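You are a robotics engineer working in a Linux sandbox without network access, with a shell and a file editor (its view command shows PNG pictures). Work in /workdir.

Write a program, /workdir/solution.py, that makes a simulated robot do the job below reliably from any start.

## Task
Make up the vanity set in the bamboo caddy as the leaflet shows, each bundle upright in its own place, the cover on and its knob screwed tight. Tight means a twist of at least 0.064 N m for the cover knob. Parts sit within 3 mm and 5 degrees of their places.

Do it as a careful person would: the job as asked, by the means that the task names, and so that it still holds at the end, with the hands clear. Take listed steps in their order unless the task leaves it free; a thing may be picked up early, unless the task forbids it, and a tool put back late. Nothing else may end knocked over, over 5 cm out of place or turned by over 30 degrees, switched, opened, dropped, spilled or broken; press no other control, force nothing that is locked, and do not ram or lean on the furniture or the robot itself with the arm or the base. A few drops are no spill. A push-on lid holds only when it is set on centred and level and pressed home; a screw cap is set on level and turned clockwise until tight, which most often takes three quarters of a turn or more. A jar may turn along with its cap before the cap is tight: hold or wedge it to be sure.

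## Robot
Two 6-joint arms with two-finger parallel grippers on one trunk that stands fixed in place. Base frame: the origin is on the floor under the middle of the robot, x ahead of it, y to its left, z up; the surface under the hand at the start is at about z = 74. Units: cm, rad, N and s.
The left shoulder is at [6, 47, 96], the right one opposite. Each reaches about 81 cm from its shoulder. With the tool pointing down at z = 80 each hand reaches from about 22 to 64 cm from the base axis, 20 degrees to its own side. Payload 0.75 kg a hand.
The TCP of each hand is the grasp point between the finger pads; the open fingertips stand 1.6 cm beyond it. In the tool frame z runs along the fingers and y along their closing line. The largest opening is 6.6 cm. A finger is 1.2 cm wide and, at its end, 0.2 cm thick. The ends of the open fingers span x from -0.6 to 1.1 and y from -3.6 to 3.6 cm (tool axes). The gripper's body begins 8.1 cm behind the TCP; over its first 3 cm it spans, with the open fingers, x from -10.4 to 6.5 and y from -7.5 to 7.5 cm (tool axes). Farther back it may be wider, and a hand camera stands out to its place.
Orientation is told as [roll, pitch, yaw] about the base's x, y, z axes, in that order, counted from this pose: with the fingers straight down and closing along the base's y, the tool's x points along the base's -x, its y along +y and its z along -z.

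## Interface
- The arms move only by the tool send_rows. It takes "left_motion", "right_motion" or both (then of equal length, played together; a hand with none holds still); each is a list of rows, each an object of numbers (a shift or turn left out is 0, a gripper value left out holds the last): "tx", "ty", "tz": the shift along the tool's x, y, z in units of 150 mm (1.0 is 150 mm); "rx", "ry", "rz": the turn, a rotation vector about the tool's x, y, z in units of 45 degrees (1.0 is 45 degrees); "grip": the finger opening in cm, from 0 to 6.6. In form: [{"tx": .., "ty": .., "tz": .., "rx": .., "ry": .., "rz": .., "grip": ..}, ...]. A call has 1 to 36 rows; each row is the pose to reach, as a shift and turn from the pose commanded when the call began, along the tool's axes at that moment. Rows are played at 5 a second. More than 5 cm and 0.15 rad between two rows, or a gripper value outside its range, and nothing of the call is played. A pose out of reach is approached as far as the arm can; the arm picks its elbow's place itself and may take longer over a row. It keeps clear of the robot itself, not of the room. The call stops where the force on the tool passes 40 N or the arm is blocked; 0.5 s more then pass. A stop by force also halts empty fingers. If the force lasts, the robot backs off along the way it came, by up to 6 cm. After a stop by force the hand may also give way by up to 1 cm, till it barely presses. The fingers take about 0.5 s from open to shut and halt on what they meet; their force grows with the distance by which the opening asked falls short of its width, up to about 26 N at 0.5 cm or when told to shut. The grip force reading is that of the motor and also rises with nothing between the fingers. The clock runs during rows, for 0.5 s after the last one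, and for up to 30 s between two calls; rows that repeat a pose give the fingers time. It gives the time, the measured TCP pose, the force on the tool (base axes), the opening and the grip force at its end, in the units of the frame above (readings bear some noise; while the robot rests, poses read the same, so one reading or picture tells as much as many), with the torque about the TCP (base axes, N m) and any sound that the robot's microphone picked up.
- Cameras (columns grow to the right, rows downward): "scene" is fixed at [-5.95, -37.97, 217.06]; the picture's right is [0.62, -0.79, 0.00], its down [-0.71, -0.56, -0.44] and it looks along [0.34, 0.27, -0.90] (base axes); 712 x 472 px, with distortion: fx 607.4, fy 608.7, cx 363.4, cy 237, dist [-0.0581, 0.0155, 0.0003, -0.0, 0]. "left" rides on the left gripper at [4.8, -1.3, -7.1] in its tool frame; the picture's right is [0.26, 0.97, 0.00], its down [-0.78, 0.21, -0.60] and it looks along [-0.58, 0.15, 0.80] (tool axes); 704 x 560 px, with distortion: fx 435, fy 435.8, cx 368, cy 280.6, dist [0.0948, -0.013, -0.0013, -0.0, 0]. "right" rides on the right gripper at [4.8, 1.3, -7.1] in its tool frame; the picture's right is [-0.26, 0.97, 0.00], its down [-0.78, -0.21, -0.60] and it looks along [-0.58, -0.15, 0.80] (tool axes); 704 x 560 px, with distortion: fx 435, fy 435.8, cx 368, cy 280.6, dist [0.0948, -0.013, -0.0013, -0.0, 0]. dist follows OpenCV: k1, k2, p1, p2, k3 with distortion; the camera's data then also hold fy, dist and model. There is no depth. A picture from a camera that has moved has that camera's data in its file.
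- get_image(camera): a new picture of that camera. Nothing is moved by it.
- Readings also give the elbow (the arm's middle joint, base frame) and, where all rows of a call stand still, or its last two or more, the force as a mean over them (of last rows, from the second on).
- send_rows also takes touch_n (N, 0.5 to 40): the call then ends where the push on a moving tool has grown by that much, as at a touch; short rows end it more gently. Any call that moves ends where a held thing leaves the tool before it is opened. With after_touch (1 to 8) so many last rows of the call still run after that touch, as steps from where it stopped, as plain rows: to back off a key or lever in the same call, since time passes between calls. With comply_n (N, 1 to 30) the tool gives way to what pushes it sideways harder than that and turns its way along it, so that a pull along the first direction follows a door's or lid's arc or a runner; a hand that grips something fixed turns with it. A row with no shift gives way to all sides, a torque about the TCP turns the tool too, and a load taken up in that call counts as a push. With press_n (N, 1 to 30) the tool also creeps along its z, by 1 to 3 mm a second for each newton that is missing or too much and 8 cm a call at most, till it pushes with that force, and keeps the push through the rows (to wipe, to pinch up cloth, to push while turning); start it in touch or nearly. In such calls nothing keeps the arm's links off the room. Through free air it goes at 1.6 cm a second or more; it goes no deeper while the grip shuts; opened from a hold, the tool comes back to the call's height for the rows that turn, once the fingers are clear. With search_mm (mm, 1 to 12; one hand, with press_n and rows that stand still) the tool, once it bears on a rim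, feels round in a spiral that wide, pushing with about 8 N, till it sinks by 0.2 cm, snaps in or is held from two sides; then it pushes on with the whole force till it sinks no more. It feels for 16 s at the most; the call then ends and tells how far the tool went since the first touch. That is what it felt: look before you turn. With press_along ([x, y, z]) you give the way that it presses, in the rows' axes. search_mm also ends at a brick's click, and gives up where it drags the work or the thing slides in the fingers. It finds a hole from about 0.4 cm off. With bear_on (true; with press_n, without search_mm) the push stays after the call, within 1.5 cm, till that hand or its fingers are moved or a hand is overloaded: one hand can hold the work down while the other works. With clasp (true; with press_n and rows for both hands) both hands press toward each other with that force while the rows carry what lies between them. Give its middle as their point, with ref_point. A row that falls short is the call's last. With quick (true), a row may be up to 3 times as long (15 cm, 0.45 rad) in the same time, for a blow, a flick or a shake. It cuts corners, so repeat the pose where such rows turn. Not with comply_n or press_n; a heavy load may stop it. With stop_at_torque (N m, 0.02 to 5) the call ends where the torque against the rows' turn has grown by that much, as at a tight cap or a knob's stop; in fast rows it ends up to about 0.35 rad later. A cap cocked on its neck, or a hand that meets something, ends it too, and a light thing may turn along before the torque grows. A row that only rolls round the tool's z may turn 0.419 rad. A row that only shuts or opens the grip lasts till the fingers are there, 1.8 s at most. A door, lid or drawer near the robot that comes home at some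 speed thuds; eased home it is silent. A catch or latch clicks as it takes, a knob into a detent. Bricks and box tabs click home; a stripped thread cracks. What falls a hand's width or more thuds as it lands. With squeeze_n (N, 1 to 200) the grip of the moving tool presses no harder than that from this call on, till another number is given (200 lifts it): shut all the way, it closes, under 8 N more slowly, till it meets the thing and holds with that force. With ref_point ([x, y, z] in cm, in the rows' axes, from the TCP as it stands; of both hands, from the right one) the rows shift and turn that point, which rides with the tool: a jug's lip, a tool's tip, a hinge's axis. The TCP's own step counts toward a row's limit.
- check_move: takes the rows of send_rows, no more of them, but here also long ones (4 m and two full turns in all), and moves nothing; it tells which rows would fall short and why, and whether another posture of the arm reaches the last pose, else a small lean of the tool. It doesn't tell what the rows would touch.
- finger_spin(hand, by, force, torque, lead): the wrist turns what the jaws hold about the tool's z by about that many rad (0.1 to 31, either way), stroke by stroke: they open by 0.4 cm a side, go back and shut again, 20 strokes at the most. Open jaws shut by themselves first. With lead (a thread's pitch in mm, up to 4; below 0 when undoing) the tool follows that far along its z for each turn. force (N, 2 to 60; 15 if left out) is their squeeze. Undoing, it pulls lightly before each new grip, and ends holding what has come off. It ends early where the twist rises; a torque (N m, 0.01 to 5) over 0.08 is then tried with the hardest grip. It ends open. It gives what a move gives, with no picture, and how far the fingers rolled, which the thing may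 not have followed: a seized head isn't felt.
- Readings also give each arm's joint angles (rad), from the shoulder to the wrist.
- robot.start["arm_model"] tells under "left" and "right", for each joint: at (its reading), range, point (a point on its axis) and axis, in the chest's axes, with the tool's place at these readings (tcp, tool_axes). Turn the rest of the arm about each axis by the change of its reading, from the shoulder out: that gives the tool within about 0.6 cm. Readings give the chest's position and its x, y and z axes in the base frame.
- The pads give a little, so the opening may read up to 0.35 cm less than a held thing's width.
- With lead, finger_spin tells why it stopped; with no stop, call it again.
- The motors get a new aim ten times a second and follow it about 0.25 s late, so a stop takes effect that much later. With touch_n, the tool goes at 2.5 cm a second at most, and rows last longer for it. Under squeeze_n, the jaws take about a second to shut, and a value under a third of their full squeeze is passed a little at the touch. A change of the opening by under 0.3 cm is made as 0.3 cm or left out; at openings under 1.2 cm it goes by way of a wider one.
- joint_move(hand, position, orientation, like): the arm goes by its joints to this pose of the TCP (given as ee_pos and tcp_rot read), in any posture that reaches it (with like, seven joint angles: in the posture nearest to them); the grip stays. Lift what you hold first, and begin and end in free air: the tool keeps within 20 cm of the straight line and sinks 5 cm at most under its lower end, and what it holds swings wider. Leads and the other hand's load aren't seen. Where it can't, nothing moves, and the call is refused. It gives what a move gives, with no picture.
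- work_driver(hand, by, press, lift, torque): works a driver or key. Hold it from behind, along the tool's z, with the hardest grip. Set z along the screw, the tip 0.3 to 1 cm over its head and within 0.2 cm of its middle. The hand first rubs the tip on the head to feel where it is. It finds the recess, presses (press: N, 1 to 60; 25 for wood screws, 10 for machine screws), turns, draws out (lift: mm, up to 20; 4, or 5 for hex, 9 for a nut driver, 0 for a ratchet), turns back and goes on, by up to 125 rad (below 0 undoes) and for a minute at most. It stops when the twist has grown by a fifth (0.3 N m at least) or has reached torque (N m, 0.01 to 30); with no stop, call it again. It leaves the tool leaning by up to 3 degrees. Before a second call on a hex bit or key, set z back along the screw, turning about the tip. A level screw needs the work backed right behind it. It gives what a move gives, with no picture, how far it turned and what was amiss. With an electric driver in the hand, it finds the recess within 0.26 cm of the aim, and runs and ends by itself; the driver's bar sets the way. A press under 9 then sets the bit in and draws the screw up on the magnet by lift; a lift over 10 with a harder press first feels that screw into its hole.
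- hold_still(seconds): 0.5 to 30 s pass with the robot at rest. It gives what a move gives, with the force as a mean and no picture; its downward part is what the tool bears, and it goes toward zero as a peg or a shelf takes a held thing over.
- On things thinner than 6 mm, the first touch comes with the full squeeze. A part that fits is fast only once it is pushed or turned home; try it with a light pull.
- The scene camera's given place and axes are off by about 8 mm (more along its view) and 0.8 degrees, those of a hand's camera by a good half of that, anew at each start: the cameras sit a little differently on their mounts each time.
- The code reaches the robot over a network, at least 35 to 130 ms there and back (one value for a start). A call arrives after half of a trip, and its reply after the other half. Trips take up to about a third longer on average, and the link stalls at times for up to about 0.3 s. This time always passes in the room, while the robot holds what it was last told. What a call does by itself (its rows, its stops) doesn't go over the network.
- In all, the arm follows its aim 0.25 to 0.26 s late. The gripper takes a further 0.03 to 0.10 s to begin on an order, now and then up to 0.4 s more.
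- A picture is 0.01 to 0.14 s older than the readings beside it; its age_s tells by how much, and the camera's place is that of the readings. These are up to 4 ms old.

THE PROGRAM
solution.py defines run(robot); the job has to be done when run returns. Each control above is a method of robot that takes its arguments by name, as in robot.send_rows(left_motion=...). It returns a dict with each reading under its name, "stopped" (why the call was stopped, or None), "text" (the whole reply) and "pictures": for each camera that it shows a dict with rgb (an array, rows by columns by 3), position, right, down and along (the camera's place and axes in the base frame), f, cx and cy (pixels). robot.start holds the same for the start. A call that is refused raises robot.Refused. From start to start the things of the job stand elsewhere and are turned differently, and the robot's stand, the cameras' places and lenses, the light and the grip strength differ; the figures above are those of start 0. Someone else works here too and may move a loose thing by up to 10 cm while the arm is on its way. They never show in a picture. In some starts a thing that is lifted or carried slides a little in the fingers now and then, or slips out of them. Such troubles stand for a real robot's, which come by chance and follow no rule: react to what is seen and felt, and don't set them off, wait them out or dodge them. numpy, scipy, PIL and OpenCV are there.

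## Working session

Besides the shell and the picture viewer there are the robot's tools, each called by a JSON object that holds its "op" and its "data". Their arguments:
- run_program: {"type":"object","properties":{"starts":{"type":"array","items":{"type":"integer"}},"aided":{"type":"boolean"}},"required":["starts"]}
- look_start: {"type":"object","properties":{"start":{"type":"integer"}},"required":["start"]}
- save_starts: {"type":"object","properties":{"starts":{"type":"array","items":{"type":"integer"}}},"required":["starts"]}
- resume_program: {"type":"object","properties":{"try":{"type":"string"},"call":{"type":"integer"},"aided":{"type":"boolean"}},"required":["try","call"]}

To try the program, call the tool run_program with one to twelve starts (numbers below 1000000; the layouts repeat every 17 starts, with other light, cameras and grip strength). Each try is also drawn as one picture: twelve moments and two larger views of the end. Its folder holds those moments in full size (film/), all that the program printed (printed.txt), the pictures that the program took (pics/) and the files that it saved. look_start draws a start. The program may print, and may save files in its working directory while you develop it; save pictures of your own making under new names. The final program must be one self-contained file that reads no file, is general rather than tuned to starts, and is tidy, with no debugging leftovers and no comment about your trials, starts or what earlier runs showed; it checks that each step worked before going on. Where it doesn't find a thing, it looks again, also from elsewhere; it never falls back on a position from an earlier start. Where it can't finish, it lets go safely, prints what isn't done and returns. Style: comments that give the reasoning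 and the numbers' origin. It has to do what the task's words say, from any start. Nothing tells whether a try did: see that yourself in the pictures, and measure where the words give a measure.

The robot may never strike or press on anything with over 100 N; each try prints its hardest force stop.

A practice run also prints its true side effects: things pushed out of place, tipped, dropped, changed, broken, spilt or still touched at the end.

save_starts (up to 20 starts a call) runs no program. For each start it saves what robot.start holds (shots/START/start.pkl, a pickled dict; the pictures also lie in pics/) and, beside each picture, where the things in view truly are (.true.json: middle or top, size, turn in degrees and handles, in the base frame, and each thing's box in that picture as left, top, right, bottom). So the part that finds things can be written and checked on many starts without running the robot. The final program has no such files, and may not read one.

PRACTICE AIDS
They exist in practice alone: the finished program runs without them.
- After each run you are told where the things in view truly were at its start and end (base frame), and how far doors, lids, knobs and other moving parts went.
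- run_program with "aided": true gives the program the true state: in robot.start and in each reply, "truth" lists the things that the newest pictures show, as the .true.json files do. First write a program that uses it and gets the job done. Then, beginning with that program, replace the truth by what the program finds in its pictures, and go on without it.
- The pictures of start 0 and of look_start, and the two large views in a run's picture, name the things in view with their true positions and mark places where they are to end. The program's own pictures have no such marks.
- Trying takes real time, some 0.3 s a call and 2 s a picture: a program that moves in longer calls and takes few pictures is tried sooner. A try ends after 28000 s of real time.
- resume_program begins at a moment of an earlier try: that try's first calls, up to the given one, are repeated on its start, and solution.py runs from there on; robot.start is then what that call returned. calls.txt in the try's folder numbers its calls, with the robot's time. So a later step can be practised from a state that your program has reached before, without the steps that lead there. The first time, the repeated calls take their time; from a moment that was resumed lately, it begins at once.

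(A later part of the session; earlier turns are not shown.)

```bash
cd /workdir && md5sum solution.py && ls -la src dev dev/bak && wc -l src/* solution.py && diff -ru dev/bak/v045 src
```

```text
b22a0f1cd7910e98582c8da6c48c223c  solution.py
dev:
total 304
drwxr-xr-x 3 agent agent  4096 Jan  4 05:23 .
drwxr-xr-x 8 agent agent  4096 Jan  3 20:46 ..
-rw-r--r-- 1 agent agent  3798 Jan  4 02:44 aid.py
-rw-r--r-- 1 agent agent 46041 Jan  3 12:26 armdata.pkl
-rw-r--r-- 1 agent agent  4325 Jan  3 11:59 b.py
drwxr-xr-x 4 agent agent  4096 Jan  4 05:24 bak
-rw-r--r-- 1 agent agent  1529 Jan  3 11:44 base0.py
-rw-r--r-- 1 agent agent 25056 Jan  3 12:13 board.pkl
-rw-r--r-- 1 agent agent   226 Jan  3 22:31 build.py
-rw-r--r-- 1 agent agent  5124 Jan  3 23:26 cmp.py
-rw-r--r-- 1 agent agent  1405 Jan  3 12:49 e1.py
-rw-r--r-- 1 agent agent  1377 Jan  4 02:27 e10.py
-rw-r--r-- 1 agent agent   249 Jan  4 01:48 e11.py
-rw-r--r-- 1 agent agent  1407 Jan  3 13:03 e2.py
-rw-r--r-- 1 agent agent  1131 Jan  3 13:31 e3.py
-rw-r--r-- 1 agent agent  1965 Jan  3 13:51 e4.py
-rw-r--r-- 1 agent agent  2726 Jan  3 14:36 e5.py
-rw-r--r-- 1 agent agent   803 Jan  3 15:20 e6.py
-rw-r--r-- 1 agent agent  1525 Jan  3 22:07 e7.py
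-rw-r--r-- 1 agent agent   301 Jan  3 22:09 e8.py
-rw-r--r-- 1 agent agent  1116 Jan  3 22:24 e9.py
-rw-r--r-- 1 agent agent   498 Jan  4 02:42 ed.py
-rwxr-xr-x 1 agent agent   277 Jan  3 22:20 f2.sh
-rw-r--r-- 1 agent agent  7413 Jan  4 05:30 fake.py
-rw-r--r-- 1 agent agent   849 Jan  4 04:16 fin.py
-rw-r--r-- 1 agent agent  1370 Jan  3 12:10 fingers.pkl
-rw-r--r-- 1 agent agent  1453 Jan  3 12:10 fingers2.pkl
-rw-r--r-- 1 agent agent  1902 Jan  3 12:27 fit_arm.py
-rw-r--r-- 1 agent agent  2387 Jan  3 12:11 fit_board.py
-rw-r--r-- 1 agent agent  2195 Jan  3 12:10 fit_fingers.py
-rw-r--r-- 1 agent agent  3196 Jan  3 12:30 fit_things.py
-rw-r--r-- 1 agent agent   253 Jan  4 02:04 force.py
-rw-r--r-- 1 agent agent  1713 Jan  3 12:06 geo0.py
-rw-r--r-- 1 agent agent   602 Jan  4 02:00 hooks.py
-rw-r--r-- 1 agent agent  1505 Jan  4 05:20 k8.py
-rw-r--r-- 1 agent agent  1066 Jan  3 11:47 kin0.py
-rw-r--r-- 1 agent agent  1192 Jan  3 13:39 lagfit.py
-rwxr-xr-x 1 agent agent   162 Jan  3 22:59 lg.sh
-rw-r--r-- 1 agent agent  1886 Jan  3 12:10 lib.py
-rw-r--r-- 1 agent agent   749 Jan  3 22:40 lint.py
-rw-r--r-- 1 agent agent  4386 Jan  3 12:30 models.py
-rw-r--r-- 1 agent agent   675 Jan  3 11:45 mont.py
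-rw-r--r-- 1 agent agent   743 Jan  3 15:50 plan_test.py
-rw-r--r-- 1 agent agent   679 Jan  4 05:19 pp.py
-rw-r--r-- 1 agent agent   923 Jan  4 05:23 pull.py
-rw-r--r-- 1 agent agent   688 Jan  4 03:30 rel.py
-rw-r--r-- 1 agent agent   951 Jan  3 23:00 rp.py
-rw-r--r-- 1 agent agent   588 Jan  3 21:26 sh.py
-rw-r--r-- 1 agent agent   785 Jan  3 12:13 show_board.py
-rw-r--r-- 1 agent agent   883 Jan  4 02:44 sup.py
-rw-r--r-- 1 agent agent   555 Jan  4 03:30 tight.py
-rwxr-xr-x 1 agent agent   326 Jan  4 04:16 tl.sh
-rw-r--r-- 1 agent agent  4577 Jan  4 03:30 trace.py
-rw-r--r-- 1 agent agent   924 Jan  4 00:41 walk.py

dev/bak:
total 96
drwxr-xr-x 4 agent agent  4096 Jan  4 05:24 .
drwxr-xr-x 3 agent agent  4096 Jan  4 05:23 ..
drwxr-xr-x 2 agent agent  4096 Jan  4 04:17 pre_final
-rw-r--r-- 1 agent agent 37555 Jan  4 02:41 src_040241.tgz
-rw-r--r-- 1 agent agent 38204 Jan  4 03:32 src_040332.tgz
drwxr-xr-x 2 agent agent  4096 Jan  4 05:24 v045

src:
total 156
drwxr-xr-x 2 agent agent  4096 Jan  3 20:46 .
drwxr-xr-x 8 agent agent  4096 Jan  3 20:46 ..
-rw-r--r-- 1 agent agent  4087 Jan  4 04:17 10_geometry.py
-rw-r--r-- 1 agent agent  6179 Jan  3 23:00 20_shapes.py
-rw-r--r-- 1 agent agent  6421 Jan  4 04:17 25_things.py
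-rw-r--r-- 1 agent agent 15534 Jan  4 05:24 30_vision.py
-rw-r--r-- 1 agent agent  9062 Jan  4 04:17 35_search.py
-rw-r--r-- 1 agent agent  8100 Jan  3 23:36 40_arm.py
-rw-r--r-- 1 agent agent  8296 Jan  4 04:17 45_motion.py
-rw-r--r-- 1 agent agent  4777 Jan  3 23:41 50_room.py
-rw-r--r-- 1 agent agent 12838 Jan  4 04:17 55_cell.py
-rw-r--r-- 1 agent agent  4842 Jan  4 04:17 60_survey.py
-rw-r--r-- 1 agent agent  8776 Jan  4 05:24 62_seek.py
-rw-r--r-- 1 agent agent 11599 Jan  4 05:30 70_plan.py
-rw-r--r-- 1 agent agent 15649 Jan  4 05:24 80_skills.py
-rw-r--r-- 1 agent agent  4875 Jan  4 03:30 90_job.py
   127 src/10_geometry.py
   125 src/20_shapes.py
   128 src/25_things.py
   272 src/30_vision.py
   172 src/35_search.py
   167 src/40_arm.py
   154 src/45_motion.py
    94 src/50_room.py
   239 src/55_cell.py
    96 src/60_survey.py
   170 src/62_seek.py
   216 src/70_plan.py
   361 src/80_skills.py
   123 src/90_job.py
  2419 solution.py
  4863 total
diff -ru dev/bak/v045/30_vision.py src/30_vision.py
--- dev/bak/v045/30_vision.py	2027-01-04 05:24:12.697955898 +0000
+++ src/30_vision.py	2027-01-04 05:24:12.721932375 +0000
@@ -251,8 +251,8 @@
         self.information, self.pull, self.support = np.zeros((6, 6)), np.zeros(6), 0.0
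         middle = carry(place, STUD.middle)
         distance, ray = length(middle - camera[:3, 3]), unit(middle - camera[:3, 3])
-        hidden = trace(others, camera[:3, 3], unit(carry(place, STUD.points) - camera[:3, 3]))[0].min() < distance
-        if hidden or ray @ camera[:3, 2] < 0.5 or not picture.inside(picture.project(ray @ camera[:3, :3]), 20):
+        screened = distance - trace(others, camera[:3, 3], unit(carry(place, STUD.points) - camera[:3, 3]))[0].min()
+        if screened > 0.5 or ray @ camera[:3, 2] < 0.5 or not picture.inside(picture.project(ray @ camera[:3, :3]), 20):
             return
         across = (camera[:3, :3] @ swing(UP, ray @ camera[:3, :3]))[:, :2].T
         slopes = across @ place[:3, :3] @ adjoint(pose(-STUD.middle))[:3]
diff -ru dev/bak/v045/62_seek.py src/62_seek.py
--- dev/bak/v045/62_seek.py	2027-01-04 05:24:12.698108698 +0000
+++ src/62_seek.py	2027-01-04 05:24:12.721662845 +0000
@@ -3,7 +3,8 @@
 def rests_of(thing):
     """The ways in which a part rests on level ground, as poses over the point under its middle."""
     upright, lying = pose((0, 0, thing.half[2])), hinge(Y, np.pi / 2, (0, 0, thing.half[0] - 0.03))
-    return {"divider": [lying], "bundle": [upright, lying], "cover": [upright],
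+    # The cover's outline is the same with any side up; upside down it leans on its stud by 0.37 rad.
+    return {"divider": [lying], "bundle": [upright, lying], "cover": [upright, lying, hinge(X, 0.37, (0, 0, 3.75))],
             "knob": [upright, lying, hinge(Y, np.pi, (0, 0, thing.half[2]))]}[thing.kind]
 
 
@@ -52,13 +53,13 @@
 
 
 def side_up(cell, cover, views):
-    """The cover is as high as it is wide, so only its stud tells whether it has fallen on its side."""
+    """The cover is as high as it is wide, so only its stud tells which side is up."""
     def merit(place):
         fits = [StudFit(view.picture, view.camera, place, cell.scenery(cover) + view.hands,
                         spread_of([0.15] * 3, [0.01] * 3)).support for view in views if view.arm]
         return sum(fits) / (np.count_nonzero(fits) + 1) + 0.1 * place[2, 2]
 
-    return max(cover.place @ hinge(X, (0, np.pi / 2, -np.pi / 2)), key=merit)
+    return max(cover.place @ hinge(X, np.arange(4) * np.pi / 2), key=merit)
 
 
 def locate(cell, thing, views, middle=(0, 1), reach=(42, 27)):
diff -ru dev/bak/v045/70_plan.py src/70_plan.py
--- dev/bak/v045/70_plan.py	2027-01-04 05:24:12.698124508 +0000
+++ src/70_plan.py	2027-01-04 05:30:43.635941429 +0000
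@@ -15,23 +15,27 @@
     """Grasps by the part's upper end, its +z. The fingers close along its y; the hand may lean about that line."""
     top, leans = thing.half[2], [0, 10, 20, 30, 38, 45, 52, 60]
     # Each hold: the height on the part, the point of the tool, leans, width, opening, cost.
+    # Shallow ones cost more, since a part may slide in the fingers.
     holds = {
         "divider": [(top - 1.8, PAD, leans, 4.3, 5.8, 0), (top - 1.2, PAD, leans, 4.3, 5.8, 0.4),
                     (top - 1.8, CORNER, [38, 45, 52, 60, 75, 90], 4.3, 5.6, 1.5)],
         "bundle": [(top - 2.0, PAD, leans, 3.7, 5.6, 0), (top - 1.2, PAD, leans, 3.7, 5.6, 0.5),
                    (top - 1.0, TIP, [45, 52, 56, 60, 64], 3.7, 5.2, 2.0),
                    (0, PAD, [75, 90], 3.7, 5.6, 0.3), (0, TIP, [60, 75, 90], 3.7, 5.2, 1.0)],
-        "cover": [(top - 2.0, PAD, leans, 5.8, OPEN, 0), (top - 1.2, PAD, leans, 5.8, OPEN, 0.5)],
+        "cover": [(top - depth, PAD, leans, 5.8, OPEN, 0.5 * (3.8 - depth)) for depth in (3.8, 3.1, 2.6, 2.0, 1.2)],
         "knob": [(0.4, PAD, leans, 2.75, 4.6, 0), (0.4, TIP, range(0, 181, 15), 2.75, 4.6, 0.6)],
     }[thing.kind]
-    spins = [0] * len(holds)
+    frames = [np.eye(4)] * len(holds)
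     if thing.kind == "cover":
         # Its walls fix the hand's heading. Its stud does not, so by that it is reached farther out.
-        spins += list(np.arange(12) * np.pi / 12)
-        holds += [(top + 0.68, TIP, [20, 35, 50], STUD_WIDTH, 3.0, 1.0)] * 12
-    grasps = [Grasp(hinge(Z, spin) @ hinge(Y, np.radians(lean), (0, 0, height)) @ pose(axes=FINGERS_DOWN)
+        frames += list(hinge(Z, np.arange(12) * np.pi / 12))
+        holds += [(top + 0.68, TIP, [20, 35, 50], STUD_WIDTH, 3.0, 1.8)] * 12
+        # Fallen over, it is taken near an end, from whichever side is up, and stood on its other end.
+        frames += list(hinge(X, np.arange(4) * np.pi / 2, (4.5, 0, 0)))
+        holds += [(top - depth, PAD, [30, 45, 60], 5.8, OPEN, 3 * STOP_COST) for depth in (2.5, 1.0, 2.5, 1.0)]
+    grasps = [Grasp(frame @ hinge(Y, np.radians(lean), (0, 0, height)) @ pose(axes=FINGERS_DOWN)
                     @ hinge(Z, roll) @ pose(-pad), pad, *rest)
-              for spin, (height, pad, leans, *rest) in zip(spins, holds) for lean in leans for roll in (0, np.pi)]
+              for frame, (height, pad, leans, *rest) in zip(frames, holds) for lean in leans for roll in (0, np.pi)]
     itself, balls = Blocks([(pose((0, 0, 50)), thing.half, thing.is_round)]), hand_balls(3, 0)
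     return [g for g in grasps if itself.distance(carry(raised(g.tool, 50), balls[:, :3]), balls[:, 3]).min() > 0.3]
 
@@ -127,9 +131,9 @@
     if thing.kind == "divider":
         return [home for home in HOLDER_PLACES if all(length(home[:3, 3] - other) > 2 for other in others)]
     blocks, spots = cell.blocks(thing, mat=False), []
-    for rest in rests_of(thing)[:2]:
-        yaws = [0] if thing.is_round and rest[2, 2] > 0.5 else np.arange(0, 2 * np.pi, np.pi / 6)
-        for row in product(range(-24, 25, 6), (-10, -7.5, -3, 2, 7.5, 11), yaws[:12 if thing.kind == "knob" else 6]):
+    for rest in rests_of(thing)[:1 if thing is cell.cover and thing.now()[2, 2] > 0.5 else 2]:
+        yaws = {"bundle": (6, 1), "cover": (12, 6), "knob": (12, 1)}[thing.kind][int(rest[2, 2] > 0.5)]  # that differ
+        for row in product(range(-24, 25, 6), (-10, -7.5, -3, 2, 7.5, 11), np.arange(yaws) * np.pi / 6):
             place = level_poses(np.array(row), 0) @ rest
             rim = carry(place, thing.skin()) * (1, 1, 0) + (0, 0, 0.8)
             if (np.abs(rim[:, :2] - BOARD_MIDDLE) < BOARD_HALF - 1).all() and blocks.distance(rim).min() > 1.6:
@@ -173,7 +177,8 @@
         grasps = [thing.grasp._replace(tool=inverse(thing.held))] + grasps
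     grasp_costs = np.array([grasp.cost for grasp in grasps])
     goal = Site(cell, thing, thing.goal @ spins_of(thing), grasps, blocks)
-    goal.costs[..., [by_stud(grasp) for grasp in grasps]] = np.inf  # too loose a hold to press with
+    # Held by its stud or its end, the cover cannot be pressed home.
+    goal.costs[..., [by_stud(g) or abs(carry(g.tool, g.pad)[0]) > 3 for g in grasps]] = np.inf
     start = Site(cell, thing, thing.now() @ labels, grasps, blocks)
     if thing.holder:
         start.costs[:], start.exact[:] = np.inf, True
diff -ru dev/bak/v045/80_skills.py src/80_skills.py
--- dev/bak/v045/80_skills.py	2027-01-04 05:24:12.698171298 +0000
+++ src/80_skills.py	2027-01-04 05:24:12.723338076 +0000
@@ -4,7 +4,7 @@
 # Taking a part, carrying it and setting it down.
 # ---------------------------------------------------------------------------
 
-SQUEEZE = {"divider": 14, "bundle": 10, "cover": 16, "knob": 10}  # N
+SQUEEZE = {"divider": 14, "bundle": 10, "cover": 20, "knob": 10}  # N
 
 
 def held_spread(thing, slack):
@@ -43,12 +43,15 @@
     cell.travel(arm, arm.model.angles(hand(HOVER)), grasp.opening)
     slotted = thing.kind == "divider" and thing.place[2, 2] > 0.99
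     needed = 0.32 if thing is cell.cover else 0.2  # half of an outline can be lost against the dark beyond the table
-    for back, slide in ((4.5, 0.25), (3.3, 0.12)):
+    # The last aim is taken with the fingertips just short of the part.
+    pad, way = carry(grasp.tool, grasp.pad), grasp.tool[:3, 2]
+    short = max(3.3, 1.3 + np.min((thing.half + pad * np.sign(way)) / (np.abs(way) + 1e-9)))
+    for back, slide in ((short + 1.2, 0.25), (short, 0.12)):
         if not cell.fit(thing, [cell.look(arm)], resting_spread(thing.place, 0.02 if slotted else slide), needed):
             thing.lose()
             raise Trouble(f"the {thing.name} is not where it was")
         arm.line(hand(back), 1.2)
-    arm.aim(hand(3.3), grasp.pad, (grasp.opening - grasp.width) / 5)
+    arm.aim(hand(short), grasp.pad, (grasp.opening - grasp.width) / 5)
     arm.line(hand(0), 0.9)
     if not arm.aim(hand(0), grasp.pad, 0.15) and length(carry(arm.tool, grasp.pad) - carry(hand(0), grasp.pad)) > 0.6:
         thing.lose()
@@ -221,12 +224,28 @@
     steer(thing, raised(goal, THREAD - 0.3), 0.3)
     thing.holder.press(3)
     watch(cell, thing)
-    if not on_stud(thing, thing.now()):
-        raise Jam("the knob does not go on the stud")
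+    down = thing.now()
+    if not on_stud(thing, down):
+        if not lifts_cover(cell, thing):
+            raise Jam("the knob does not go on the stud")
+        feed(thing, down, 0.3)
     thing.holder.relax()
     release(thing, raised(goal, THREAD))
 
 
+def lifts_cover(cell, knob):
+    """Try the held knob with a light pull: if its thread has caught, the cover comes up with it."""
+    arm, cover = knob.holder, cell.cover
+    arm.line(raised(arm.tool, 1.5), 0.6)
+    views, lift = cell.looks(arm), (knob.now() - raised(knob.goal, THREAD))[:3, 3]
+
+    def merit(place):
+        return sum(Fit(view.picture, view.camera, cover.shape, place, cell.scenery(cover) + view.hands,
+                       resting_spread(place, 0.15, rise=0.2), cell.rng).merit for view in views)
+
+    return merit(shifted(cover.place, lift)) > merit(cover.place)
+
+
 def on_stud(knob, place):
     off = place[:3, 3] - knob.goal[:3, 3]
     return length(off[:2]) < 0.4 and abs(off[2] - THREAD / 2) < THREAD / 2 + 0.22 and place[2, 2] > 0.98
```

```bash
cd /workdir && cat src/70_plan.py src/80_skills.py
```

```text
# ---------------------------------------------------------------------------
# Choosing an arm and a grasp that serve both where a part is and where it goes.
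# ---------------------------------------------------------------------------

# tool is its pose in the part's frame, and pad the point of the tool that bears on the part.
Grasp = namedtuple("Grasp", "tool pad width opening cost")
Move = namedtuple("Move", "arm grasp start end final cost")
STOP_COST = 2.0  # of setting a part down on the way: as much as two grasps that lean by 45 degrees
HOVER = 7.5      # cm before a grasp, from where the camera sees the whole part


def grasps_of(thing):
    """Grasps by the part's upper end, its +z. The fingers close along its y; the hand may lean about that line."""
    top, leans = thing.half[2], [0, 10, 20, 30, 38, 45, 52, 60]
    # Each hold: the height on the part, the point of the tool, leans, width, opening, cost.
    # Shallow ones cost more, since a part may slide in the fingers.
    holds = {
        "divider": [(top - 1.8, PAD, leans, 4.3, 5.8, 0), (top - 1.2, PAD, leans, 4.3, 5.8, 0.4),
                    (top - 1.8, CORNER, [38, 45, 52, 60, 75, 90], 4.3, 5.6, 1.5)],
        "bundle": [(top - 2.0, PAD, leans, 3.7, 5.6, 0), (top - 1.2, PAD, leans, 3.7, 5.6, 0.5),
                   (top - 1.0, TIP, [45, 52, 56, 60, 64], 3.7, 5.2, 2.0),
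                   (0, PAD, [75, 90], 3.7, 5.6, 0.3), (0, TIP, [60, 75, 90], 3.7, 5.2, 1.0)],
        "cover": [(top - depth, PAD, leans, 5.8, OPEN, 0.5 * (3.8 - depth)) for depth in (3.8, 3.1, 2.6, 2.0, 1.2)],
        "knob": [(0.4, PAD, leans, 2.75, 4.6, 0), (0.4, TIP, range(0, 181, 15), 2.75, 4.6, 0.6)],
    }[thing.kind]
    frames = [np.eye(4)] * len(holds)
    if thing.kind == "cover":
        # Its walls fix the hand's heading. Its stud does not, so by that it is reached farther out.
        frames += list(hinge(Z, np.arange(12) * np.pi / 12))
        holds += [(top + 0.68, TIP, [20, 35, 50], STUD_WIDTH, 3.0, 1.8)] * 12
        # Fallen over, it is taken near an end, from whichever side is up, and stood on its other end.
        frames += list(hinge(X, np.arange(4) * np.pi / 2, (4.5, 0, 0)))
        holds += [(top - depth, PAD, [30, 45, 60], 5.8, OPEN, 3 * STOP_COST) for depth in (2.5, 1.0, 2.5, 1.0)]
    grasps = [Grasp(frame @ hinge(Y, np.radians(lean), (0, 0, height)) @ pose(axes=FINGERS_DOWN)
                    @ hinge(Z, roll) @ pose(-pad), pad, *rest)
              for frame, (height, pad, leans, *rest) in zip(frames, holds) for lean in leans for roll in (0, np.pi)]
    itself, balls = Blocks([(pose((0, 0, 50)), thing.half, thing.is_round)]), hand_balls(3, 0)
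    return [g for g in grasps if itself.distance(carry(raised(g.tool, 50), balls[:, :3]), balls[:, 3]).min() > 0.3]


def by_stud(grasp):
    return grasp.width == STUD_WIDTH


def spins_of(thing):
    """The turns about its own axis that leave a part as it is."""
    return hinge(Z, np.arange(0, 2 * np.pi, np.pi / 12 if thing.is_round else np.pi))


def relabels_of(thing):
    """All turns that leave a part as it is; bundles and dividers are alike at both ends."""
    spins = spins_of(thing)
    return np.vstack([spins, hinge(Y, np.pi) @ spins]) if thing.kind in ("bundle", "divider") else spins


def ramp(value, free, costly):
    """0 up to free, 1 at costly, and growing by the square."""
    return np.maximum((value - free) / (costly - free), 0) ** 2


def cramp(q):
    """What speaks against postures: near its ends and its singular poses the arm aims badly."""
    return np.where(within_range(q), 0, np.inf) + (
        ramp(q[..., 2], 1.1, 0.72) + ramp(q[..., 4], 0.6, 0.33)
        + ramp(np.abs(q[..., 3]), 1.2, 2.0) + ramp(np.abs(q[..., 5]), 2.2, 2.9))


def strain(arm, tools, rise):
    """What speaks against tool poses and those rise cm above them; infinite out of reach."""
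    lean, slant = np.arccos(np.clip(-tools[..., 2, 2], -1, 1)), np.abs(tools[..., 2, 1])
    cost, fair = np.full(lean.shape, np.inf), (lean < 1.15) & (slant < 0.55)
    tools = tools[fair]
    cost[fair] = (ramp(lean[fair], 0, 0.8) + ramp(slant[fair], 0, 0.3)
                  + ramp((tools @ arm.model.mount)[..., 2, 2], -0.5, 0.1)  # the camera should see the board
                  + sum(cramp(arm.model.angles(raised(tools, height))) for height in (0, rise)) / 2)
    return cost


def crowding(cell, arm, tool, grasp, blocks, rise):
    """What speaks against the hand's way in and out; infinite where it would touch."""
    ways = ((grasp.opening, [tool @ pose((0, 0, -back)) for back in (0, 1.5, 3, 5, HOVER)]),
            (grasp.width, [raised(tool, height) for height in (0, rise / 2, rise)]))
    fingers = bulk = np.inf
    for gap, tools in ways:
        path = arm.model.angles(np.array(tools))
        if not within_range(path, 0.15).all():
            return np.inf
        fingers, bulk = np.minimum((fingers, bulk), np.min(cell.room(arm, path, blocks, gap, alone=True), 1))
    return np.inf if fingers < 0.15 or bulk < 0.7 else ramp(fingers, 0.9, 0.3) + ramp(bulk, 2.5, 1.0)


def rise_at(thing, place):
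    """How far a part goes straight up or down there: in the caddy it must clear what stands in it."""
    if not in_caddy(place):
        return 3.0
    return {"divider": 4.8, "bundle": 8.5, "cover": 6.3, "knob": 2.5}[thing.kind]


def in_caddy(place):
    return abs(place[0, 3]) < 8 and abs(place[1, 3]) < 3


class Site:
    """A place of a part under its labels, with what each arm and grasp cost there.

    Crowding is slow to work out, so it is added only where a plan relies on it.
    """

    def __init__(self, cell, thing, places, grasps, blocks):
        self.cell, self.places, self.grasps, self.blocks = cell, places, grasps, blocks
        self.rise = rise_at(thing, places[0])
        tools = places[:, None] @ np.array([grasp.tool for grasp in grasps])
        self.costs = np.stack([strain(arm, tools, self.rise) for arm in cell.arms], 1)
        self.exact = np.isinf(self.costs)

    def firm(self, arm, grasp):
        """Make the least cost of an arm and a grasp exact; gives the part's pose for it."""
        costs, exact = self.costs[:, arm, grasp], self.exact[:, arm, grasp]
        while not exact[label := costs.argmin()]:
            tool = self.places[label] @ self.grasps[grasp].tool
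            costs[label] += crowding(self.cell, self.cell.arms[arm], tool, self.grasps[grasp], self.blocks, self.rise)
            exact[label] = True
        return self.places[label]


def free_spots(cell, thing):
    """Poses in which a part can be set down on the way: on the mat, or a divider in a holder."""
    others = [t.place[:3, 3] for t in cell.things if t is not thing and t.place is not None]
    if thing.kind == "divider":
        return [home for home in HOLDER_PLACES if all(length(home[:3, 3] - other) > 2 for other in others)]
    blocks, spots = cell.blocks(thing, mat=False), []
    for rest in rests_of(thing)[:1 if thing is cell.cover and thing.now()[2, 2] > 0.5 else 2]:
        yaws = {"bundle": (6, 1), "cover": (12, 6), "knob": (12, 1)}[thing.kind][int(rest[2, 2] > 0.5)]  # that differ
        for row in product(range(-24, 25, 6), (-10, -7.5, -3, 2, 7.5, 11), np.arange(yaws) * np.pi / 6):
            place = level_poses(np.array(row), 0) @ rest
            rim = carry(place, thing.skin()) * (1, 1, 0) + (0, 0, 0.8)
            if (np.abs(rim[:, :2] - BOARD_MIDDLE) < BOARD_HALF - 1).all() and blocks.distance(rim).min() > 1.6:
                spots.append(place)
    return spots


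def stud_risk(cell, thing, move):
    """What speaks against carrying the cover by its stud: a small slide ends that hold, so keep it short and low."""
    start, end = (raised(place, height) @ move.grasp.tool
                  for place, height in ((move.start, 0 if thing.holder else 3), (move.end, 2.5)))
    path = cell.first_clear(move.arm, glides(move.arm, start, end), 0.7, thing, inverse(move.grasp.tool),
                            gap=STUD_WIDTH, alone=True)
    return 4 * STOP_COST if path is None else 0.05 * strides(path).sum()


def cheapest(first, stops, tolls, goal, grasp_costs, count):
    """The cheapest chain of so many stops: its cost, and [(arm, grasp, where to)] with -1 for the goal."""
    carrying, trail = first + grasp_costs, []
    for _ in range(count):
        arriving = (carrying + stops).reshape(len(stops), -1)
        leaving = (arriving.min(1) + tolls)[:, None, None] + stops
        trail.append((arriving.argmin(1), leaving.argmin(0).ravel()))
        carrying = leaving.min(0) + grasp_costs
    total = carrying + goal
    legs = [(total.argmin(), -1)]
    for arrivals, origins in reversed(trail):
        stop = origins[legs[0][0]]
        legs.insert(0, (arrivals[stop], stop))
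    return total.min(), [(*divmod(choice, len(grasp_costs)), stop) for choice, stop in legs]


def plan(cell, thing, without=None, away=None, clearance=18):
    """The first move of the cheapest way to a part's goal, from where it lies or as it is held; or None.

    without is another part to leave out of account. With away, the way leads
    over a spot that is clearance cm from that point.
    """
    grasps, blocks, labels = thing.grasps, cell.blocks(thing, without), relabels_of(thing)
    if thing.holder:
        grasps = [thing.grasp._replace(tool=inverse(thing.held))] + grasps
    grasp_costs = np.array([grasp.cost for grasp in grasps])
    goal = Site(cell, thing, thing.goal @ spins_of(thing), grasps, blocks)
    # Held by its stud or its end, the cover cannot be pressed home.
    goal.costs[..., [by_stud(g) or abs(carry(g.tool, g.pad)[0]) > 3 for g in grasps]] = np.inf
    start = Site(cell, thing, thing.now() @ labels, grasps, blocks)
    if thing.holder:
        start.costs[:], start.exact[:] = np.inf, True
        start.costs[0, cell.arms.index(thing.holder), 0] = 0
    best, stops, least, tolls, fined = None, [], None, None, set()
    for count in range(away is not None, 3):
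        if best and best.cost < count * STOP_COST + 0.5:
            break
        if count and not stops:
            stops = [Site(cell, thing, spot @ labels, grasps, blocks) for spot in free_spots(cell, thing)
                     if away is None or length(spot[:3, 3] - away) >= clearance]
            if not stops:
                break
            least = np.array([stop.costs.min(0) for stop in stops])
            # Short ways are better, and a lying part may roll.
            tolls = np.array([STOP_COST + 0.01 * length(stop.places[0, :3, 3] - thing.now()[:3, 3])
                              + 0.5 * (stop.places[0, 2, 2] < 0.5) for stop in stops])
        while True:
            cost, legs = cheapest(start.costs.min(0), least, tolls, goal.costs.min(0), grasp_costs, count)
            if cost >= (best.cost if best else np.inf):
                break
            sites = [start] + [stops[stop] for *_, stop in legs[:-1]] + [goal]
            before = sum(site.exact.sum() for site in sites)
            ends = [[site.firm(arm, grasp) for site in sites[i:i + 2]] for i, (arm, grasp, _) in enumerate(legs)]
            arm, grasp, _ = legs[0]
            move = Move(cell.arms[arm], grasps[grasp], *ends[0], count == 0, cost)
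            if sum(site.exact.sum() for site in sites) == before:
                if legs[0] in fined or not by_stud(move.grasp):
                    best = move
                    break
                fined.add(legs[0])
                sites[1].costs[:, arm, grasp] += stud_risk(cell, thing, move)
            for *_, stop in legs[:-1]:
                least[stop] = stops[stop].costs.min(0)
    return best


# ---------------------------------------------------------------------------
# Taking a part, carrying it and setting it down.
# ---------------------------------------------------------------------------

SQUEEZE = {"divider": 14, "bundle": 10, "cover": 20, "knob": 10}  # N


def held_spread(thing, slack):
    """The doubt about a held part: it can slide over the pads and swing about the line between them."""
    axes = adjoint(inverse(thing.held) @ pose(thing.grasp.pad))
    return axes @ spread_of(0.2 * slack, 0.06, 0.2 * slack, 0.03, 0.08 * slack, 0.03) @ axes.T


def holds(arm, grasp):
    """Whether the fingers stand as far apart as the part is wide; their pads give by up to 0.35 cm."""
    return max(grasp.width - 0.5, 0.15) < arm.gap < grasp.width + 0.4


def feel(thing):
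    if not holds(thing.holder, thing.grasp):
        raise Trouble(f"the {thing.name} has slipped out")


def watch(cell, thing, slack=0.4):
    """See how the held part sits in the hand. Unless the views agree, it may have slid: look again, and wider."""
    for slack in (slack, 2.5, 4):
        feel(thing)
        sighting = cell.fit(thing, cell.looks(thing.holder), held_spread(thing, slack))
        if sighting and sighting.agreed:
            return
    if not sighting:
        raise Trouble(f"the {thing.name} is not seen in the hand")


def reach_for(cell, thing, arm, grasp):
    """Bring the open fingers around a part, making sure twice on the way that it is still there."""
    def hand(back):
        return thing.place @ grasp.tool @ pose((0, 0, -back))

    cell.park(cell.other(arm))
    cell.travel(arm, arm.model.angles(hand(HOVER)), grasp.opening)
    slotted = thing.kind == "divider" and thing.place[2, 2] > 0.99
    needed = 0.32 if thing is cell.cover else 0.2  # half of an outline can be lost against the dark beyond the table
    # The last aim is taken with the fingertips just short of the part.
    pad, way = carry(grasp.tool, grasp.pad), grasp.tool[:3, 2]
    short = max(3.3, 1.3 + np.min((thing.half + pad * np.sign(way)) / (np.abs(way) + 1e-9)))
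    for back, slide in ((short + 1.2, 0.25), (short, 0.12)):
        if not cell.fit(thing, [cell.look(arm)], resting_spread(thing.place, 0.02 if slotted else slide), needed):
            thing.lose()
            raise Trouble(f"the {thing.name} is not where it was")
        arm.line(hand(back), 1.2)
    arm.aim(hand(short), grasp.pad, (grasp.opening - grasp.width) / 5)
    arm.line(hand(0), 0.9)
    if not arm.aim(hand(0), grasp.pad, 0.15) and length(carry(arm.tool, grasp.pad) - carry(hand(0), grasp.pad)) > 0.6:
        thing.lose()
        raise Trouble(f"the fingers do not get around the {thing.name}")


def clasp(thing, arm, grasp):
    """Shut the fingers, which centre the part between them."""
    held = inverse(arm.tool) @ thing.place
    held[1, 3] -= carry(held @ grasp.tool, grasp.pad)[1]
    arm.grip(0, SQUEEZE[thing.kind])
    if not holds(arm, grasp):
        thing.lose()
        raise Trouble(f"the fingers missed the {thing.name}")
    thing.held, thing.grasp, thing.holder, arm.load = held, grasp, arm, thing


def release(thing, end):
    """Open the fingers; the part should come to rest as high and as level as its end."""
    arm = thing.holder
    thing.place, thing.holder, arm.load = pose((*thing.now()[:2, 3], end[2, 3]), end[:3, :3]), None, None
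    arm.grip(thing.grasp.opening)


def seen_at_rest(cell, thing, arm):
    return cell.fit(thing, cell.looks(arm), resting_spread(thing.place, 0.2, rise=0.08, tilt=0.02))


def take(cell, thing, move):
    arm, grasp = move.arm, move.grasp
    thing.place = move.start
    reach_for(cell, thing, arm, grasp)
    if grasp.pad is CORNER:
        # A divider that lies flat is so low that the fingertips have to slide on the ground.
        arm.line(raised(arm.tool, -0.3), 0.2, free=False)
        arm.press(2)
    clasp(thing, arm, grasp)
    arm.line(raised(arm.tool, rise_at(thing, thing.place)), 1.0)
    feel(thing)


def bring(cell, thing, end, height):
    """Carry the held part to a height over its end, and see there how it sits in the hand."""
    cell.travel(thing.holder, thing.holder.model.angles(raised(end, height) @ inverse(thing.held)))
    feel(thing)
    if not cell.lookout:
        post_lookout(cell, thing, end)
    watch(cell, thing, 1)


def line_up(thing, place, within):
    """Bring the held part's foot over its place. Tells whether it came within so many cm."""
    return thing.holder.aim(place @ inverse(thing.held), carry(thing.held, (0, 0, -thing.half[2])), within)


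def steer(thing, place, step):
    thing.holder.line(place @ inverse(thing.held), step, free=False)


def lower(cell, thing, place, step, slack=0.35):
    """Lower the held part to a pose, and see that it got there."""
    steer(thing, place, step)
    watch(cell, thing)
    if thing.now()[2, 3] > place[2, 3] + slack:
        raise Jam(f"the {thing.name} does not go down")


def set_down(cell, thing, end):
    bring(cell, thing, end, 2.5)
    if thing.kind == "divider":
        line_up(thing, raised(end, 1.6), 0.08)
        lower(cell, thing, raised(end, 0.6), 0.4)
    else:
        line_up(thing, raised(end, 0.7), 0.5)
    lower(cell, thing, raised(end, -0.1), 0.4, 0.7)
    release(thing, end)


def feed(thing, place, slack=0.2, force=3, sways=((0, 0), (0.2, 0.2), (0.35, 0.35))):
    """Lower the held part a little into a close fit. Where it catches, press and sway it in figures of eight.

    A leaning hand that is only told to go deeper pushes along its own axis, which wedges the part.
    """
    steer(thing, place, 0.4)
    for sway in (*sways, None):
        x, y, z = place[:3, 3] - thing.now()[:3, 3]
        if -z < slack:
            return
        if sway is None:
            raise Jam(f"the {thing.name} catches")
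        angles = np.linspace(0, 2 * np.pi, 13 if any(sway) else 2)
        thing.holder.press(force, [(x + sway[0] * np.sin(a), y + sway[1] * np.sin(2 * a), 0) for a in angles])


def insert_divider(cell, thing, goal):
    """The slots leave 0.5 mm a side, so one corner goes into its slot first and guides the other."""
    over = CADDY_RIM - CADDY_FLOOR
    bring(cell, thing, goal, over + 1.5)
    corner = np.array([goal[0, 3], -2.15, CADDY_RIM])

    def leaning(angle, y, z):
        return hinge(X, angle, corner + (0, y, z)) @ pose(-corner) @ raised(goal, over)

    line_up(thing, leaning(0.2, 0.15, 0.6), 0.15)
    watch(cell, thing)
    line_up(thing, leaning(0.2, 0.15, 0.3), 0.08)
    feed(thing, leaning(0.2, 0.05, -0.3))
    # At this lean the high corner meets the rim when the low one is 0.85 cm deep.
    feed(thing, leaning(0.2, -0.1, -0.8))
    # It passes the far wall only while the divider bears on the near one.
    steer(thing, leaning(0.12, -0.3, -0.6), 0.8)
    feed(thing, leaning(0.08, -0.25, -0.95), 0.3)
    feed(thing, leaning(0.02, -0.1, -1.5), 0.4)
    watch(cell, thing)
    feed(thing, raised(goal, 0.9), 0.4)
    feed(thing, raised(goal, -0.15), 0.25)
    watch(cell, thing)
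    if thing.now()[2, 3] > goal[2, 3] + 0.3:
        raise Jam(f"the {thing.name} sticks in its slots")
    thing.holder.relax()
    release(thing, goal)


def insert_bundle(cell, thing, goal):
    """Its third of the caddy leaves 4 mm a side: it is lined up over the dividers, the rim and the floor."""
    arm = thing.holder
    bring(cell, thing, goal, 8.0)
    line_up(thing, raised(goal, 7.2), 0.15)
    lower(cell, thing, raised(goal, 4.2), 1.0, 0.7)
    line_up(thing, raised(goal, 4.0), 0.12)
    # It shifts by up to 3 mm as the hand opens, so it is set down until it stands well. A third of a shift recurs.
    aim = goal
    for tries_left in range(6, -1, -1):
        lower(cell, thing, raised(aim, 0.5), 0.8, 0.7)
        # Dragged over the floor it would swing in the grip, so the last aim is a hair above it.
        if not any(line_up(thing, raised(aim, 0.1), within) for within in (0.06, 0.1)):
            steer(thing, aim, 0.4)
        release(thing, goal)
        if not (tries_left and seen_at_rest(cell, thing, arm)):
            return
        miss = (thing.place - goal)[:3, 3] * (1, 1, 0)
        if length(miss) < 0.13:
            return
        aim = shifted(goal, np.clip((aim - goal)[:3, 3] - miss / 3, -0.18, 0.18))
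        clasp(thing, arm, thing.grasp)


def seat_cover(cell, thing, goal):
    """The cover fits the caddy's lip closely. Pressed lightly and swayed, it finds its way down the lip's bevel."""
    bring(cell, thing, goal, 6.3)
    line_up(thing, raised(goal, 5.6), 0.15)
    lower(cell, thing, raised(goal, 1.7), 0.8, 0.7)
    line_up(thing, raised(goal, 1.4), 0.1)
    # The caddy tips easily across its length, so the cover sways less that way.
    for height in (0.3, -0.1):
        feed(thing, raised(goal, height), 0.3, 5, ((0, 0), (0.4, 0.15), (0.7, 0.3), (1.0, 0.4)))
    watch(cell, thing)
    if thing.now()[2, 3] > goal[2, 3] + 0.3:
        raise Jam("the cover stays on the caddy's lip")
    thing.holder.relax()
    release(thing, goal)


def start_knob(cell, thing, goal):
    """Set the knob on the stud, where its thread begins."""
    bring(cell, thing, goal, THREAD + 1.6)
    line_up(thing, raised(goal, THREAD + 0.8), 0.07)
    watch(cell, thing)
    line_up(thing, raised(goal, THREAD + 0.7), 0.07)
    steer(thing, raised(goal, THREAD - 0.3), 0.3)
    thing.holder.press(3)
    watch(cell, thing)
    down = thing.now()
    if not on_stud(thing, down):
        if not lifts_cover(cell, thing):
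            raise Jam("the knob does not go on the stud")
        feed(thing, down, 0.3)
    thing.holder.relax()
    release(thing, raised(goal, THREAD))


def lifts_cover(cell, knob):
    """Try the held knob with a light pull: if its thread has caught, the cover comes up with it."""
    arm, cover = knob.holder, cell.cover
    arm.line(raised(arm.tool, 1.5), 0.6)
    views, lift = cell.looks(arm), (knob.now() - raised(knob.goal, THREAD))[:3, 3]

    def merit(place):
        return sum(Fit(view.picture, view.camera, cover.shape, place, cell.scenery(cover) + view.hands,
                       resting_spread(place, 0.15, rise=0.2), cell.rng).merit for view in views)

    return merit(shifted(cover.place, lift)) > merit(cover.place)


def on_stud(knob, place):
    off = place[:3, 3] - knob.goal[:3, 3]
    return length(off[:2]) < 0.4 and abs(off[2] - THREAD / 2) < THREAD / 2 + 0.22 and place[2, 2] > 0.98


def put(cell, thing, move):
    """Set the held part down at the move's end and see where it rests. After three jams it is left lifted clear."""
    skills = {"divider": insert_divider, "bundle": insert_bundle, "cover": seat_cover, "knob": start_knob}
    arm = thing.holder
    for tries_left in (2, 1, 0):
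        try:
            (skills[thing.kind] if move.final else set_down)(cell, thing, move.end)
            break
        except Trouble as trouble:
            if not (thing.holder and holds(arm, thing.grasp)):
                raise
            lift = move.end[2, 3] + rise_at(thing, move.end) - thing.now()[2, 3]
            arm.line(raised(arm.tool, max(lift, 1)), 0.8)
            if not (tries_left and isinstance(trouble, Jam)):
                raise
            print(trouble)
    arm.line(arm.tool @ pose((0, 0, -HOVER)), 1.0)
    if not seen_at_rest(cell, thing, arm):
        thing.lose()


# ---------------------------------------------------------------------------
# Screwing the knob on. It lies too far out for the hand to stand upright over
# it, so the leaning hand swings around it, lets go and swings back.
# ---------------------------------------------------------------------------

TIGHT = 0.07  # N m; a tenth over what is asked, and the stop comes later than told


def best_stroke(cell):
    """The arm, the grasp and the two headings between which the hand swings best around the knob."""
    knob, options = cell.knob, []
    headings, blocks = np.radians(np.arange(-180, 360, 10)), cell.blocks(knob)
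    for arm, grasp in product(cell.arms, [g for g in knob.grasps if not g.cost and g.tool[2, 2] < -0.7]):
        path = arm.model.angles(hinge(Z, headings, knob.goal[:3, 3]) @ grasp.tool)
        good = (cramp(path) < 0.8) & (cell.room(arm, path, blocks, grasp.opening, alone=True)[1] > 1.5)
        first = 0
        for i in range(1, len(path)):
            if not (good[i - 1] and good[i]) or np.abs(path[i] - path[i - 1]).max() > 0.5:
                first = i
            elif i - first <= 15:
                lean = np.arccos(-grasp.tool[2, 2])
                merit = headings[i] - headings[first] - 2 * lean - cramp(path[first:i + 1]).mean()
                options.append((merit, arm, grasp, headings[first], headings[i]))
    if not options:
        raise Trouble("no arm can turn the knob")
    return max(options, key=lambda option: option[0])[1:]


def screw_knob(cell):
    """Run the knob down to its last half turn. If it is there already, turn it tight."""
    knob, cover = cell.knob, cell.cover
    arm, grasp, low, high = best_stroke(cell)

    def hand(heading):
        return hinge(Z, heading, knob.place[:3, 3]) @ grasp.tool

    def heading():
        return high - 1 + turn_of(arm.tool[:3, :3] @ hand(high - 1)[:3, :3].T)[2]

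    def swing_to(end, step, **options):
        arm.follow(arm.model.angles(hand(np.linspace(heading(), end, 30))), step, **options)

    def stroke(angle, squeeze, **options):
        """Swing back, grip, turn clockwise by an angle and let go. Tells whether the torque stopped it."""
        swing_to(high, 4.4)
        if not any(arm.aim(hand(high), within=within) for within in (0.15, 0.3)):
            raise Trouble("the fingers do not get around the knob")
        arm.grip(0, squeeze)
        if not holds(arm, grasp):
            knob.lose()
            raise Trouble("the fingers missed the knob")
        try:
            swing_to(high - angle, 4.0, free=False, **options)
        except Trouble as trouble:
            if "torque" not in str(trouble):
                raise
        stopped = bool(arm.reply["stopped"])
        knob.place[2, 3] = max(knob.goal[2, 3], knob.place[2, 3] - PITCH * (high - heading()) / (2 * np.pi))
        if not stopped:
            arm.relax()
        arm.grip(grasp.width + 0.85)
        return stopped

    knob.place = hinge(Z, high, knob.place[:3, 3])
    reach_for(cell, knob, arm, grasp)
    knob.place[:2, 3] = (knob.place[:2, 3] + knob.goal[:2, 3]) / 2
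    cell.inspected = firm = False
    # The pads carry 0.009 N m for each N of squeeze: at 7 N they slip before it is tight, at 18 N well after.
    if knob.bearer:
        # Two stops tell that it is tight. The joints' friction can feign one, so those that come early count half.
        turned = stops = 0
        while stops < 2 and turned < 5 * np.pi:
            stopped = stroke(high - low, 18, stop_at_torque=TIGHT)
            turned += high - heading()
            stops += stopped * (1 if turned > 2.3 else 0.5)
        firm = stops >= 2
    else:
        way = 2 * np.pi * (min(THREAD, knob.place[2, 3] - knob.goal[2, 3]) / PITCH - 0.5)
        for done in np.arange(0, way - 0.3, high - low):
            stroke(min(high - low, way - done), 7)
    arm.line(arm.tool @ pose((0, 0, -HOVER)), 1.0)
    if not cell.fit(knob, cell.looks(arm), resting_spread(knob.place, 0.08, rise=0.3)):
        knob.lose()
    if knob.place is None or knob.place[2, 3] > knob.goal[2, 3] + 0.2:
        raise Trouble("the knob has not gone down its thread")
    cell.tight, knob.bearer, knob.held = firm, cover, pose((knob.place[2, 3] - cover.goal[2, 3]) * UP)
    cover.cap, cover.grasps = knob_shape(knob.held[2, 3]), [g for g in cover.grasps if not by_stud(g)]
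```

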